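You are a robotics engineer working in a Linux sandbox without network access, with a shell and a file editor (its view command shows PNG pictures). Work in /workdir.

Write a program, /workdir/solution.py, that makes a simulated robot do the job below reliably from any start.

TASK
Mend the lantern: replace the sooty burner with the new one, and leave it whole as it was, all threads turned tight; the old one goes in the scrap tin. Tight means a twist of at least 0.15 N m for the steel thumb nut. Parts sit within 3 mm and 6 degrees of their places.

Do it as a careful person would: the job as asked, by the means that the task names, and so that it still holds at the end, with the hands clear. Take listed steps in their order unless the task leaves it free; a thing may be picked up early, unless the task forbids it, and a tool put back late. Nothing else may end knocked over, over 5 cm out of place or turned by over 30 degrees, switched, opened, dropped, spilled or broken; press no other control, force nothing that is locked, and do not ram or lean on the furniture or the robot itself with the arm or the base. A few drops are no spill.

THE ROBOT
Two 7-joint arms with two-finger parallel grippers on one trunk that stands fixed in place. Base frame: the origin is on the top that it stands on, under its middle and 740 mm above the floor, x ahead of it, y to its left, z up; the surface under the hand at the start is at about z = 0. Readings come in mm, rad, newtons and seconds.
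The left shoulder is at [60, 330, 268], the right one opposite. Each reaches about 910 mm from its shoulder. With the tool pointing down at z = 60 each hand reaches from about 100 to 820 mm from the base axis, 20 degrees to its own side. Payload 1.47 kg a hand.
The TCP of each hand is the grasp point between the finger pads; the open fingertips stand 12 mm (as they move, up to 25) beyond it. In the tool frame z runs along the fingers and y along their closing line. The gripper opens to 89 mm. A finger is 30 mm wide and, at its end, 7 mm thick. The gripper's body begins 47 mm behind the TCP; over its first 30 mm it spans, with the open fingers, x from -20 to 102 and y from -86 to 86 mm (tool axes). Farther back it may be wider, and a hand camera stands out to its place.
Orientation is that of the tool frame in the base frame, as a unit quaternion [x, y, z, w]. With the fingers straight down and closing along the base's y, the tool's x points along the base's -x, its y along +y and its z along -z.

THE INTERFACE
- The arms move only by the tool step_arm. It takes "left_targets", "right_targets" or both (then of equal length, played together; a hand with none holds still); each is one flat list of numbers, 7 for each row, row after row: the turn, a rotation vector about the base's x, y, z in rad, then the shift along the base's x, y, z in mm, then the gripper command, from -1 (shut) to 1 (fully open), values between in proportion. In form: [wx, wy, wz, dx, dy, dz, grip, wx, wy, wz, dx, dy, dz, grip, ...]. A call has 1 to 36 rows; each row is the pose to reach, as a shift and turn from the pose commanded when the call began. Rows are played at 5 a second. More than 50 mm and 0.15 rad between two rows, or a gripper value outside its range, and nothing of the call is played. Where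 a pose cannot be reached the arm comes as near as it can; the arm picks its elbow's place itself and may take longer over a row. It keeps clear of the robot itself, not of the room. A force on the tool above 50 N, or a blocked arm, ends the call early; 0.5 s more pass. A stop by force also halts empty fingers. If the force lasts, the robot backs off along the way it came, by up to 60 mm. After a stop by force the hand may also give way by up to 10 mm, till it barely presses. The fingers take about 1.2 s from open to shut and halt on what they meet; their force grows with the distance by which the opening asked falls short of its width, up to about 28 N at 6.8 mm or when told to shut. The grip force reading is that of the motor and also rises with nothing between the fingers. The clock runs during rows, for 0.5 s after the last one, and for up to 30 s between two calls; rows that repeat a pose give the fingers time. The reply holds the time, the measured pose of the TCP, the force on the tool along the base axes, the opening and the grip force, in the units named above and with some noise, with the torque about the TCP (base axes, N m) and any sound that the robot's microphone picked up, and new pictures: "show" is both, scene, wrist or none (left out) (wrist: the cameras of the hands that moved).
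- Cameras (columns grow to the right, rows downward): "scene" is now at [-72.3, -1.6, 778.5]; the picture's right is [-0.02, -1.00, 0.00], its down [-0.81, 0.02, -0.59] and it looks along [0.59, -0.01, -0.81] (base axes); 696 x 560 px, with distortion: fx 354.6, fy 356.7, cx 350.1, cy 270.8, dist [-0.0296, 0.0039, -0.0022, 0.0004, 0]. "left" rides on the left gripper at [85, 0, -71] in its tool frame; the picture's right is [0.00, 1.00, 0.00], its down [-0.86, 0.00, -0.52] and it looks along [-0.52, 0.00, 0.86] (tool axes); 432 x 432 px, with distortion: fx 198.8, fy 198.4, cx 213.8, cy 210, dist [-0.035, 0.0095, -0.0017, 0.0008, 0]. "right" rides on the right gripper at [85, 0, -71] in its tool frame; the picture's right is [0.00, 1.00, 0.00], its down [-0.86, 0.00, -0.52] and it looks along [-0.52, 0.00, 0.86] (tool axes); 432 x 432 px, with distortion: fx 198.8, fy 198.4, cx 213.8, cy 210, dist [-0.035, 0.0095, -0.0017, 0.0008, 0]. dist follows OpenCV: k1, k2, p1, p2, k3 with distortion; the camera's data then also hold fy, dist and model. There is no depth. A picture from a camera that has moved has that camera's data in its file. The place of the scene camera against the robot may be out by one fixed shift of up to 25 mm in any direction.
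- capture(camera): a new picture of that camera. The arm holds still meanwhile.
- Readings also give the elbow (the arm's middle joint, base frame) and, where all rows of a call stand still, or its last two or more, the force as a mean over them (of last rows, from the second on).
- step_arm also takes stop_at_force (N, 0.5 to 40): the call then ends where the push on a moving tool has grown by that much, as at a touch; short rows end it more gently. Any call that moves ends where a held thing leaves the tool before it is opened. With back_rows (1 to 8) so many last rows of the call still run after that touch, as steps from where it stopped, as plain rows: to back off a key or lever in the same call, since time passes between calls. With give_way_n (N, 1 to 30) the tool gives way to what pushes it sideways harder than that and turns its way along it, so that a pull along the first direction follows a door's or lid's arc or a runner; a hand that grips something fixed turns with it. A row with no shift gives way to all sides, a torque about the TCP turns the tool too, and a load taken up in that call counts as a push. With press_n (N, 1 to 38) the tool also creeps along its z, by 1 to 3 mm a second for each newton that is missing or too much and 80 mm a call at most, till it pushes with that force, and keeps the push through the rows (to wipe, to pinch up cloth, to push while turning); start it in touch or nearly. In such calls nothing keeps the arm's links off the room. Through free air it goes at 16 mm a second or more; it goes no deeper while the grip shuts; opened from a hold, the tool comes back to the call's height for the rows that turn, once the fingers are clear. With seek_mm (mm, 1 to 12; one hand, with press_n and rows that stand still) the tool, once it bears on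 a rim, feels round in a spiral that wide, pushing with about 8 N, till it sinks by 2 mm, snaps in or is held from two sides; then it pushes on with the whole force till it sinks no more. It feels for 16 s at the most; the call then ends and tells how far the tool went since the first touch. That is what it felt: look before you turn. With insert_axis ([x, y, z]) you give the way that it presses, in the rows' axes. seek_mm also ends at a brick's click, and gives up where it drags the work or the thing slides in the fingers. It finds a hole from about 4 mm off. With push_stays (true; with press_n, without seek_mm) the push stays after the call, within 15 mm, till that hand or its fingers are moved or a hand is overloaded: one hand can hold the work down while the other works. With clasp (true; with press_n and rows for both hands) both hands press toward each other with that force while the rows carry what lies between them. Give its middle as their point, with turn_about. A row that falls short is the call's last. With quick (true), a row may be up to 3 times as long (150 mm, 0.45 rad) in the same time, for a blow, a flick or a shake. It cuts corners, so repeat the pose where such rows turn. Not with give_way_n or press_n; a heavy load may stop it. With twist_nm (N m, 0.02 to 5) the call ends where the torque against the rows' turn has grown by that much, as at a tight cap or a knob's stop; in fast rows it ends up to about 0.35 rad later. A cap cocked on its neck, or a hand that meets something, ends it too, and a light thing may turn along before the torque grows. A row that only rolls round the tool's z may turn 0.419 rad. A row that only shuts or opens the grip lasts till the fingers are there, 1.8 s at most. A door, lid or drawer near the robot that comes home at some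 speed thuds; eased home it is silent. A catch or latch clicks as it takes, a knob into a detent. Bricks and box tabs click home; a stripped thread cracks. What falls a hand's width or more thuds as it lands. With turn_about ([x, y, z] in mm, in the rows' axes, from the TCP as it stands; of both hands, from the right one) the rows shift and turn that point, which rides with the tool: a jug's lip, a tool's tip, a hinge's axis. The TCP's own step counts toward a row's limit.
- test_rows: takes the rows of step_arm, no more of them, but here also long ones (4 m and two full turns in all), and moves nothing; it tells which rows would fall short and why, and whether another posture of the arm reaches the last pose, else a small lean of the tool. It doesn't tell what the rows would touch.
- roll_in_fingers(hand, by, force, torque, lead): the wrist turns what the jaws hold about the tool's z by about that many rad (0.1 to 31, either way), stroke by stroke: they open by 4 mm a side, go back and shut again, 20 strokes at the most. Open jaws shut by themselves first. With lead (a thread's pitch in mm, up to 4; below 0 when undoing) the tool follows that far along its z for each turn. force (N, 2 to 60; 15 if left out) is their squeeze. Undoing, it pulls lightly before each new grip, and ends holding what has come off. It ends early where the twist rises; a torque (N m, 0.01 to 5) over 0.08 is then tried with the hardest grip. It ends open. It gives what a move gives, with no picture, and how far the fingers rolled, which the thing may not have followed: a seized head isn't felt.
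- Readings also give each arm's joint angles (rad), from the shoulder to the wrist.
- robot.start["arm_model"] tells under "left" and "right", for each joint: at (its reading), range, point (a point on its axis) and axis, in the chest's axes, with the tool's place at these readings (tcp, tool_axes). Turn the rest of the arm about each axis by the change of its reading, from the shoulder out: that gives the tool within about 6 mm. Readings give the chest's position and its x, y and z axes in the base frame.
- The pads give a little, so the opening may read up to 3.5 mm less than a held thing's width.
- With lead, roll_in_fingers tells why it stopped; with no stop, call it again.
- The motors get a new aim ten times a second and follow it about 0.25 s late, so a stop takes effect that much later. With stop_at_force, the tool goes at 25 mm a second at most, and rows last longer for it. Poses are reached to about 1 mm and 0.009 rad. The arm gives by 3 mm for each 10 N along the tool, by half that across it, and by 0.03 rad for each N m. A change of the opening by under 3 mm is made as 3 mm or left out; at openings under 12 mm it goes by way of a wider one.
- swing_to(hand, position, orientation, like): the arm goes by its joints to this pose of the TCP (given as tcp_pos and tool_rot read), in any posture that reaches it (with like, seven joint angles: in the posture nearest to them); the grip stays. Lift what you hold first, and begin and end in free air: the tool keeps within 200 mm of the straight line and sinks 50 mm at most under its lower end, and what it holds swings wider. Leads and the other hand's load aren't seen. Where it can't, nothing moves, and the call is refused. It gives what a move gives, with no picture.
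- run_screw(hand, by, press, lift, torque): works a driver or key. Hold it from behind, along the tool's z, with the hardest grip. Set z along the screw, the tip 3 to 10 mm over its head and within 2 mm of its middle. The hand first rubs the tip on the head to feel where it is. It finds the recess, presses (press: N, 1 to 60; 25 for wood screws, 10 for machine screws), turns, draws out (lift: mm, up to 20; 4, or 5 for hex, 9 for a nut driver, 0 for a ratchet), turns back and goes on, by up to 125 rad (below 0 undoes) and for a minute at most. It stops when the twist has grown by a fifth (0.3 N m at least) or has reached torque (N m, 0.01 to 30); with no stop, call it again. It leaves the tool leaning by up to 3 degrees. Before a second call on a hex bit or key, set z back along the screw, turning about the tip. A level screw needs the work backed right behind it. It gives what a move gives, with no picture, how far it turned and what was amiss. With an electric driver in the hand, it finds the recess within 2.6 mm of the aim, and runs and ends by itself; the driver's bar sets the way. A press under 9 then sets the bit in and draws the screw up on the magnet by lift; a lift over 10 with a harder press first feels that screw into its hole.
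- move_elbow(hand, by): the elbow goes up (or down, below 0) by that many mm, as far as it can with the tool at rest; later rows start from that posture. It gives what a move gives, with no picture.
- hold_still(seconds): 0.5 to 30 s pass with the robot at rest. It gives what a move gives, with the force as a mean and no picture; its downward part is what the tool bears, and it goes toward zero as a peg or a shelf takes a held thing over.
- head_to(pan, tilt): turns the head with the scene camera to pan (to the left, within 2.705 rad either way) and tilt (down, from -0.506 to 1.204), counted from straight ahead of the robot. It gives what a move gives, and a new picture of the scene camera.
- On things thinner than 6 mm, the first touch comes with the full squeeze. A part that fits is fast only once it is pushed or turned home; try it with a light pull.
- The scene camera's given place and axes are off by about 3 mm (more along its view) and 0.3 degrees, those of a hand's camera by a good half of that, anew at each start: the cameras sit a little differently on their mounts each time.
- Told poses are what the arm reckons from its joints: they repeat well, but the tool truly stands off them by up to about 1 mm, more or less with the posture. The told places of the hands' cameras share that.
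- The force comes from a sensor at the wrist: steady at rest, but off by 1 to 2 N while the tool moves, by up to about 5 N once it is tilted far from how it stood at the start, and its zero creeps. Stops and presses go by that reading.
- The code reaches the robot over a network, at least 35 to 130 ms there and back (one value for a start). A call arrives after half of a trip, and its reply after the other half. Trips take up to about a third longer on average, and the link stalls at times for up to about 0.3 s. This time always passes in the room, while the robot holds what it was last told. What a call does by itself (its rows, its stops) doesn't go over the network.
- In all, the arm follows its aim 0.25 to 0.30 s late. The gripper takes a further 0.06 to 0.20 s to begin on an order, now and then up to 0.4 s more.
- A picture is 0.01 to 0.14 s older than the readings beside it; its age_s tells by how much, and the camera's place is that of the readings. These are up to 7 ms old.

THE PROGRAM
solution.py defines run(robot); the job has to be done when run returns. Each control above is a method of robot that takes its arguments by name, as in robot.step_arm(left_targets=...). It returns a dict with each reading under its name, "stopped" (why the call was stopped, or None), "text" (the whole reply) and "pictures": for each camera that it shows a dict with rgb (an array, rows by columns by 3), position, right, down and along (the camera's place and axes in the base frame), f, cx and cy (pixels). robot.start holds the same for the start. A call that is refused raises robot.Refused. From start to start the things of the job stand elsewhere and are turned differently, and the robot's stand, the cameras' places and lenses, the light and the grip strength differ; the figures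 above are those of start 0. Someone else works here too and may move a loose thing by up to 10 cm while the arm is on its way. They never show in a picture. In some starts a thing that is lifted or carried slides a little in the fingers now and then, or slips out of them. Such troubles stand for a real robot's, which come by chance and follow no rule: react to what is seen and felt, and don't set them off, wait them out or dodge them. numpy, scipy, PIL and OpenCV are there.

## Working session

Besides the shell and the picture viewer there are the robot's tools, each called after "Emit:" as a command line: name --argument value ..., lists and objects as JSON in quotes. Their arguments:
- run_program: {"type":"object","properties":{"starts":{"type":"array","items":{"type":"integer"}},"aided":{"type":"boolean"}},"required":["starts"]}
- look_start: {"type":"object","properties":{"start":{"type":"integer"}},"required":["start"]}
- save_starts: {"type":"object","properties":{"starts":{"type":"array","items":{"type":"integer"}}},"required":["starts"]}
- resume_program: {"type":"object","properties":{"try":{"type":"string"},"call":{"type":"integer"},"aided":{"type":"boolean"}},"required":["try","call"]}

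Start 0 reads:
t: 0.0
left_tcp_pos: [335.0, 202.4, 434.4]
left_tool_rot: [0.0, 1.0, 0.0, 0.0]
left_contact_force: [0.1, 0.0, 0.0]
left_torque: [0.0, 0.01, 0.0]
left_gripper_width: 88.8
left_gripper_force: 0.0
left_joint angles: [1.166, -0.602, -0.442, 1.911, -0.25, 1.78, -2.402]
left_elbow: [31.1, 454.9, 536.0]
right_tcp_pos: [371.8, -122.8, 379.5]
right_tool_rot: [0.001, 1.0, 0.0, 0.0]
right_contact_force: [-0.1, 0.1, 0.1]
right_torque: [-0.01, -0.02, 0.0]
right_gripper_width: 88.8
right_gripper_force: 0.1
right_joint angles: [0.394, -0.34, 0.152, 1.944, 0.051, 1.534, -2.604]
right_elbow: [11.9, -340.9, 562.0]
chest position: [0.0, 0.0, 268.1]
chest axes: [[1.0, -0.0004, 0.0], [0.0004, 1.0, 0.0], [0.0, 0.0, 1.0]]
head pan, tilt: [-0.019, 0.944]
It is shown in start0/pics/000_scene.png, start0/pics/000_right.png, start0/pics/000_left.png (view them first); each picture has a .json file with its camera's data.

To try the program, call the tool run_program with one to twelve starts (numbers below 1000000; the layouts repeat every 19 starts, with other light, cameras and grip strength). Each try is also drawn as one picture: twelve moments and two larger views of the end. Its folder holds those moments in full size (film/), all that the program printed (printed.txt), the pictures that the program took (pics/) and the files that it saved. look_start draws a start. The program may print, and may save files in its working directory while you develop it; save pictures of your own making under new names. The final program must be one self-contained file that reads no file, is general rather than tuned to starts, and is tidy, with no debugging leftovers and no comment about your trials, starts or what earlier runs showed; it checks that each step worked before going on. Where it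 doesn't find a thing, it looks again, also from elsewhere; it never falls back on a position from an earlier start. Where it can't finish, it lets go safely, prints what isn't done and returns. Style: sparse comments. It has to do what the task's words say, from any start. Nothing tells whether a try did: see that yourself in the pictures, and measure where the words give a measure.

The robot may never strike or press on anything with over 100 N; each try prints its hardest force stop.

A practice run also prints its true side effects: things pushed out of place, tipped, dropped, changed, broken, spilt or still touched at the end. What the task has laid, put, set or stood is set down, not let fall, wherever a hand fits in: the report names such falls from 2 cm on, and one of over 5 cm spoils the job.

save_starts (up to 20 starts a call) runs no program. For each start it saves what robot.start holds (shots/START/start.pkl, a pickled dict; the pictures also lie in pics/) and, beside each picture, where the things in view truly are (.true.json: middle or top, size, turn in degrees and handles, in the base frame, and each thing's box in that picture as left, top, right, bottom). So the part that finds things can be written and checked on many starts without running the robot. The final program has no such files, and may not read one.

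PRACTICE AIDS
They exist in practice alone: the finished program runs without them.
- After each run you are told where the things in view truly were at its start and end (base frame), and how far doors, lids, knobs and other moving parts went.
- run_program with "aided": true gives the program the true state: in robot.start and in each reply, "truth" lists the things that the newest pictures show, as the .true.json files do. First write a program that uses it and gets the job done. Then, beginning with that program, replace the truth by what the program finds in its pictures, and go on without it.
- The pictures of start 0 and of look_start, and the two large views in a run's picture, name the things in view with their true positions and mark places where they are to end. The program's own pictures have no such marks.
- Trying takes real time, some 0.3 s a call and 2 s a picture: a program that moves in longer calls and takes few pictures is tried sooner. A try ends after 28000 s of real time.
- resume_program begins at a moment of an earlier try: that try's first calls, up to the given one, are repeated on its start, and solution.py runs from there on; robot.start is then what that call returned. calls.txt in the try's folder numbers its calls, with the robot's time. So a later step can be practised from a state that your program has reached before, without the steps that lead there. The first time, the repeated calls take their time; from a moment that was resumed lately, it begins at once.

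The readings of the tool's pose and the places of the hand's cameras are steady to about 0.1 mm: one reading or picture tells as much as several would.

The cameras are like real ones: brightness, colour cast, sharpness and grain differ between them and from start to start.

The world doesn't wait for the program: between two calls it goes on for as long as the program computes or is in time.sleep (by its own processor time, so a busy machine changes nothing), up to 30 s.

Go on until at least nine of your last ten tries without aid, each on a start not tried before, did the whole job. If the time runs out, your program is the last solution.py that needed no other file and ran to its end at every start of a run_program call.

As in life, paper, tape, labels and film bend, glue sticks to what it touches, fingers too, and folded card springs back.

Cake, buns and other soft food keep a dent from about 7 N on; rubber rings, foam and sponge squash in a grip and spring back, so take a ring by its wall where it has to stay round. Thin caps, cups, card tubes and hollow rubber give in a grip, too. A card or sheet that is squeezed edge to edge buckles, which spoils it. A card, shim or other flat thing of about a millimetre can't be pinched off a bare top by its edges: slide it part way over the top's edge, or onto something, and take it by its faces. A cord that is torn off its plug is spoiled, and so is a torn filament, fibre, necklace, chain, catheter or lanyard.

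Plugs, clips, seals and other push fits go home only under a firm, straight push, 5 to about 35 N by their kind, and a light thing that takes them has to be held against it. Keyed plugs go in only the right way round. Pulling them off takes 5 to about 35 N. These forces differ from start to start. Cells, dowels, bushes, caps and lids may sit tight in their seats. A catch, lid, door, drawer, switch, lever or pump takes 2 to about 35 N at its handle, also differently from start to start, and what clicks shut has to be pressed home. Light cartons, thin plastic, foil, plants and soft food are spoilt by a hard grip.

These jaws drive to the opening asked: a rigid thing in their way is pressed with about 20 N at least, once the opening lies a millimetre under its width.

```bash
cd /workdir; ls -laR . | head -50; cat start0/pics/*.json; nproc; free -g; python3 -V
```

```text
.:
total 16
drwxr-xr-x  4 agent agent 4096 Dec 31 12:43 .
drwxr-xr-x 22 root  root  4096 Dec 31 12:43 ..
drwxr-xr-x  2 agent agent 4096 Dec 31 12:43 pics
drwxr-xr-x  3 agent agent 4096 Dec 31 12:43 start0

./pics:
total 8
drwxr-xr-x 2 agent agent 4096 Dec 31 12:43 .
drwxr-xr-x 4 agent agent 4096 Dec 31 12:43 ..

./start0:
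total 12
drwxr-xr-x 3 agent agent 4096 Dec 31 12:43 .
drwxr-xr-x 4 agent agent 4096 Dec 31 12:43 ..
drwxr-xr-x 2 agent agent 4096 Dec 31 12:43 pics

./start0/pics:
total 984
drwxr-xr-x 2 agent agent   4096 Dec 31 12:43 .
drwxr-xr-x 3 agent agent   4096 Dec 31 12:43 ..
-rw-r--r-- 1 agent agent    269 Jan  1  1970 000_left.json
-rw-r--r-- 1 agent agent 264621 Jan  1  1970 000_left.png
-rw-r--r-- 1 agent agent    269 Jan  1  1970 000_right.json
-rw-r--r-- 1 agent agent 246211 Jan  1  1970 000_right.png
-rw-r--r-- 1 agent agent    272 Jan  1  1970 000_scene.json
-rw-r--r-- 1 agent agent 467187 Jan  1  1970 000_scene.png
{"position": [251.0, 202.1, 504.7], "right": [0.0007, 1.0, 0.0017], "down": [0.8559, -0.0015, 0.5171], "along": [0.5171, 0.001, -0.8559], "f": 198.8, "cx": 213.8, "cy": 210.0, "fy": 198.4, "dist": [-0.035, 0.0095, -0.0017, 0.0008, 0], "model": "radial", "age_s": 0.048}{"position": [286.3, -122.5, 450.0], "right": [0.0011, 1.0, 0.0018], "down": [0.8553, -0.002, 0.5182], "along": [0.5182, 0.001, -0.8553], "f": 198.8, "cx": 213.8, "cy": 210.0, "fy": 198.4, "dist": [-0.035, 0.0095, -0.0017, 0.0008, 0], "model": "radial", "age_s": 0.026}{"position": [-72.3, -1.6, 778.5], "right": [-0.0194, -0.9998, 0.0], "down": [-0.8098, 0.0157, -0.5865], "along": [0.5863, -0.0114, -0.81], "f": 354.6, "cx": 350.1, "cy": 270.8, "fy": 356.7, "dist": [-0.0296, 0.0039, -0.0022, 0.0004, 0], "model": "radial", "age_s": 0.048}2
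               total        used        free      shared  buff/cache   available
Mem:               3           0           3           0           0           3
Swap:              0           0           0
Python 3.13.15
```

View /workdir/start0/pics/000_scene.png

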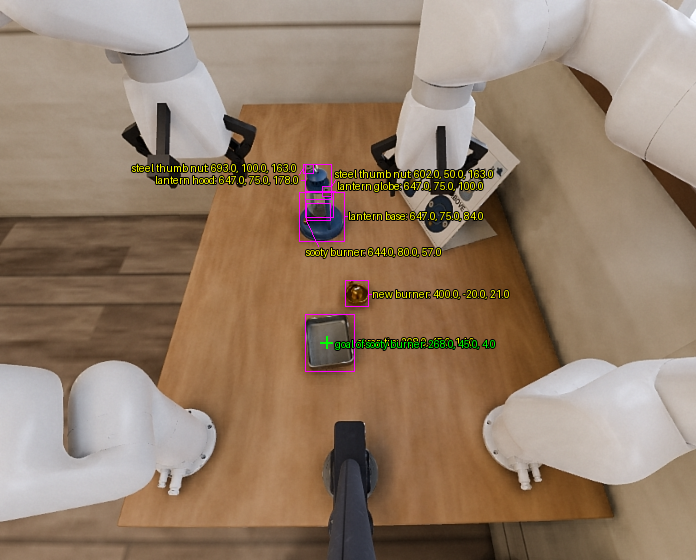

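View /workdir/start0/pics/000_right.png

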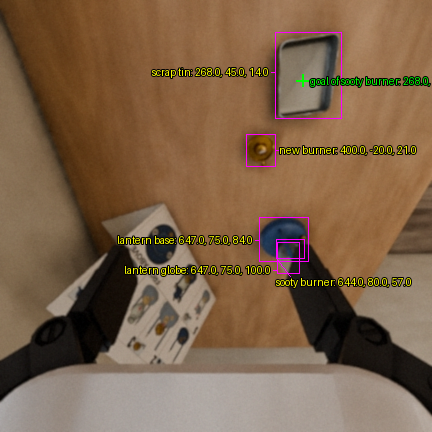

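View /workdir/start0/pics/000_left.png

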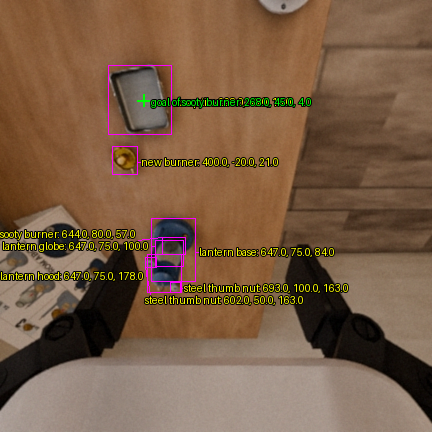

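Emit:
save_starts --starts '[0,1,2,3,4,5,6,7,8,9,10,11,12,13,14,15,16,17,18]'

```text
shots/0: start.pkl, pics/000_scene.true.json, pics/000_right.true.json, pics/000_left.true.json
shots/1: start.pkl, pics/000_scene.true.json, pics/000_right.true.json, pics/000_left.true.json
shots/2: start.pkl, pics/000_scene.true.json, pics/000_right.true.json, pics/000_left.true.json
shots/3: start.pkl, pics/000_scene.true.json, pics/000_right.true.json, pics/000_left.true.json
shots/4: start.pkl, pics/000_scene.true.json, pics/000_right.true.json, pics/000_left.true.json
shots/5: start.pkl, pics/000_scene.true.json, pics/000_right.true.json, pics/000_left.true.json
shots/6: start.pkl, pics/000_scene.true.json, pics/000_right.true.json, pics/000_left.true.json
shots/7: start.pkl, pics/000_scene.true.json, pics/000_right.true.json, pics/000_left.true.json
shots/8: start.pkl, pics/000_scene.true.json, pics/000_right.true.json, pics/000_left.true.json
shots/9: start.pkl, pics/000_scene.true.json, pics/000_right.true.json, pics/000_left.true.json
shots/10: start.pkl, pics/000_scene.true.json, pics/000_right.true.json, pics/000_left.true.json
shots/11: start.pkl, pics/000_scene.true.json, pics/000_right.true.json, pics/000_left.true.json
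shots/12: start.pkl, pics/000_scene.true.json, pics/000_right.true.json, pics/000_left.true.json
shots/13: start.pkl, pics/000_scene.true.json, pics/000_right.true.json, pics/000_left.true.json
shots/14: start.pkl, pics/000_scene.true.json, pics/000_right.true.json, pics/000_left.true.json
shots/15: start.pkl, pics/000_scene.true.json, pics/000_right.true.json, pics/000_left.true.json
shots/16: start.pkl, pics/000_scene.true.json, pics/000_right.true.json, pics/000_left.true.json
shots/17: start.pkl, pics/000_scene.true.json, pics/000_right.true.json, pics/000_left.true.json
shots/18: start.pkl, pics/000_scene.true.json, pics/000_right.true.json, pics/000_left.true.json
```

```bash
cd /workdir; ls shots/0 shots/0/pics; cat shots/0/pics/000_scene.true.json; echo; python3 -c "
import pickle
d=pickle.load(open('shots/0/start.pkl','rb'))
for k,v in d.items():
    if k=='pictures':
        for c,p in v.items(): print(c,{a:(b.shape if a=='rgb' else b) for a,b in p.items()})
    else: print(k,repr(v))
"
```

```text
shots/0:
pics
start.pkl

shots/0/pics:
000_left.json
000_left.png
000_left.true.json
000_right.json
000_right.png
000_right.true.json
000_scene.json
000_scene.png
000_scene.true.json
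{"time_s": 0.0, "things": [{"name": "lantern base", "centre": [647.0, 75.0, 84.0], "size": [132.0, 132.0, 167.0], "yaw": -151.0, "tilt": 0, "foot_top_z": [0.0, 167.0], "box": [299, 192, 344, 241]}, {"name": "new burner", "centre": [400.0, -20.0, 21.0], "size": [58.0, 70.0, 42.0], "yaw": 110.0, "tilt": 0, "foot_top_z": [0.0, 42.0], "box": [345, 280, 368, 306]}, {"name": "lantern globe", "centre": [647.0, 75.0, 100.0], "size": [76.0, 76.0, 100.0], "yaw": -151.0, "tilt": 0, "foot_top_z": [50.0, 150.0], "box": [305, 191, 333, 217]}, {"name": "lantern hood", "centre": [647.0, 75.0, 178.0], "size": [124.0, 61.0, 68.0], "yaw": -151.0, "tilt": 0, "foot_top_z": [144.0, 212.0], "box": [305, 164, 331, 199]}, {"name": "steel thumb nut", "centre": [693.0, 100.0, 163.0], "size": [24.0, 24.0, 15.0], "yaw": -151.0, "tilt": 0, "foot_top_z": [156.0, 171.0], "box": [303, 164, 313, 173]}, {"name": "steel thumb nut", "centre": [602.0, 50.0, 163.0], "size": [24.0, 24.0, 15.0], "yaw": -151.0, "tilt": 0, "foot_top_z": [156.0, 171.0], "box": [322, 186, 331, 196]}, {"name": "sooty burner", "centre": [644.0, 80.0, 57.0], "size": [58.0, 70.0, 42.0], "yaw": -151.0, "tilt": 0, "foot_top_z": [36.0, 78.0], "box": [306, 203, 330, 220]}, {"name": "lan scrap", "top": [268.0, 45.0, 4.0], "size": [114.0, 94.0], "yaw": -172.0}, {"name": "scrap tin", "centre": [268.0, 45.0, 14.0], "size": [120.0, 100.0, 28.0], "yaw": -172.0, "tilt": 0, "foot_top_z": [0.0, 28.0], "box": [305, 314, 354, 371]}]}
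stopped None
text 't: 0.0\nleft_tcp_pos: [335.0, 202.4, 434.4]\nleft_tool_rot: [0.0, 1.0, 0.0, 0.0]\nleft_contact_force: [0.1, 0.0, 0.0]\nleft_torque: [0.0, 0.01, 0.0]\nleft_gripper_width: 88.8\nleft_gripper_force: 0.0\nleft_joint angles: [1.166, -0.602, -0.442, 1.911, -0.25, 1.78, -2.402]\nleft_elbow: [31.1, 454.9, 536.0]\nright_tcp_pos: [371.8, -122.8, 379.5]\nright_tool_rot: [0.001, 1.0, 0.0, 0.0]\nright_contact_force: [-0.1, 0.1, 0.1]\nright_torque: [-0.01, -0.02, 0.0]\nright_gripper_width: 88.8\nright_gripper_force: 0.1\nright_joint angles: [0.394, -0.34, 0.152, 1.944, 0.051, 1.534, -2.604]\nright_elbow: [11.9, -340.9, 562.0]\nchest position: [0.0, 0.0, 268.1]\nchest axes: [[1.0, -0.0004, 0.0], [0.0004, 1.0, 0.0], [0.0, 0.0, 1.0]]\nhead pan, tilt: [-0.019, 0.944]'
t 0.0
left_tcp_pos [335.0, 202.4, 434.4]
left_tool_rot [0.0, 1.0, 0.0, 0.0]
left_contact_force [0.1, 0.0, 0.0]
left_torque [0.0, 0.01, 0.0]
left_gripper_width 88.8
left_gripper_force 0.0
left_joint angles [1.166, -0.602, -0.442, 1.911, -0.25, 1.78, -2.402]
left_elbow [31.1, 454.9, 536.0]
right_tcp_pos [371.8, -122.8, 379.5]
right_tool_rot [0.001, 1.0, 0.0, 0.0]
right_contact_force [-0.1, 0.1, 0.1]
right_torque [-0.01, -0.02, 0.0]
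right_gripper_width 88.8
right_gripper_force 0.1
right_joint angles [0.394, -0.34, 0.152, 1.944, 0.051, 1.534, -2.604]
right_elbow [11.9, -340.9, 562.0]
chest position [0.0, 0.0, 268.1]
chest axes [[1.0, -0.0004, 0.0], [0.0004, 1.0, 0.0], [0.0, 0.0, 1.0]]
head pan, tilt [-0.019, 0.944]
scene {'position': array([-72.3,  -1.6, 778.5]), 'right': array([-0.0194, -0.9998,  0.    ]), 'down': array([-0.8098,  0.0157, -0.5865]), 'along': array([ 0.5863, -0.0114, -0.81  ]), 'f': 354.6, 'cx': 350.1, 'cy': 270.8, 'fy': 356.7, 'dist': array([-0.0296,  0.0039, -0.0022,  0.0004,  0.    ]), 'model': 'radial', 'age_s': 0.048, 'rgb': (560, 696, 3)}
right {'position': array([ 286.3, -122.5,  450. ]), 'right': array([0.0011, 1.    , 0.0018]), 'down': array([ 0.8553, -0.002 ,  0.5182]), 'along': array([ 0.5182,  0.001 , -0.8553]), 'f': 198.8, 'cx': 213.8, 'cy': 210.0, 'fy': 198.4, 'dist': array([-0.035 ,  0.0095, -0.0017,  0.0008,  0.    ]), 'model': 'radial', 'age_s': 0.026, 'rgb': (432, 432, 3)}
left {'position': array([251. , 202.1, 504.7]), 'right': array([7.0e-04, 1.0e+00, 1.7e-03]), 'down': array([ 0.8559, -0.0015,  0.5171]), 'along': array([ 0.5171,  0.001 , -0.8559]), 'f': 198.8, 'cx': 213.8, 'cy': 210.0, 'fy': 198.4, 'dist': array([-0.035 ,  0.0095, -0.0017,  0.0008,  0.    ]), 'model': 'radial', 'age_s': 0.048, 'rgb': (432, 432, 3)}
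arm_model {'left': {'at': [1.16518, -0.60161, -0.44157, 1.91061, -0.24958, 1.78093, -2.40122], 'range': [[-3.05433, 3.05433], [-2.02458, 2.05949], [-3.05433, 3.05433], [-0.05236, 3.15905], [-3.05433, 3.05433], [-1.65806, 3.10669], [-3.05433, 3.05433]], 'point': [[60.0, 330.0, 0.0], [60.0, 330.0, 0.0], [-5.4, 482.4, 241.6], [30.6, 455.3, 268.5], [279.3, 253.9, 413.1], [279.3, 253.9, 413.1], [335.3, 202.6, 316.0]], 'axis': [[0.0, 0.0, -1.0], [0.9189, 0.3945, 0.0], [0.2233, -0.5201, -0.8244], [0.6917, 0.6804, -0.2419], [-0.7219, 0.6601, -0.2077], [0.6748, 0.738, -0.0002], [0.0008, -0.0004, 1.0]], 'slides': [False, False, False, False, False, False, False], 'tcp': [335.2, 202.7, 166.2], 'tool_axes': [[-1.0, 0.0004, 0.0008], [0.0004, 1.0, 0.0004], [-0.0008, 0.0004, -1.0]]}, 'right': {'at': [0.39444, -0.34016, 0.15219, 1.94342, 0.05079, 1.53397, -2.60455], 'range': [[-3.05433, 3.05433], [-2.02458, 2.05949], [-3.05433, 3.05433], [-0.05236, 3.15905], [-3.05433, 3.05433], [-1.65806, 3.10669], [-3.05433, 3.05433]], 'point': [[60.0, -330.0, 0.0], [60.0, -330.0, 0.0], [-30.2, -367.6, 276.3], [11.9, -341.4, 293.6], [306.5, -161.7, 358.5], [306.5, -161.7, 358.5], [371.9, -122.9, 261.6]], 'axis': [[0.0, 0.0, 1.0], [-0.3843, 0.9232, 0.0], [-0.308, -0.1282, 0.9427], [-0.5118, 0.8576, -0.0506], [0.8591, 0.5106, -0.0362], [-0.5109, 0.8596, 0.0002], [0.0004, 0.0004, -1.0]], 'slides': [False, False, False, False, False, False, False], 'tcp': [371.9, -122.8, 111.8], 'tool_axes': [[-1.0, 0.0008, -0.0004], [0.0008, 1.0, 0.0004], [0.0004, 0.0004, -1.0]]}}
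```

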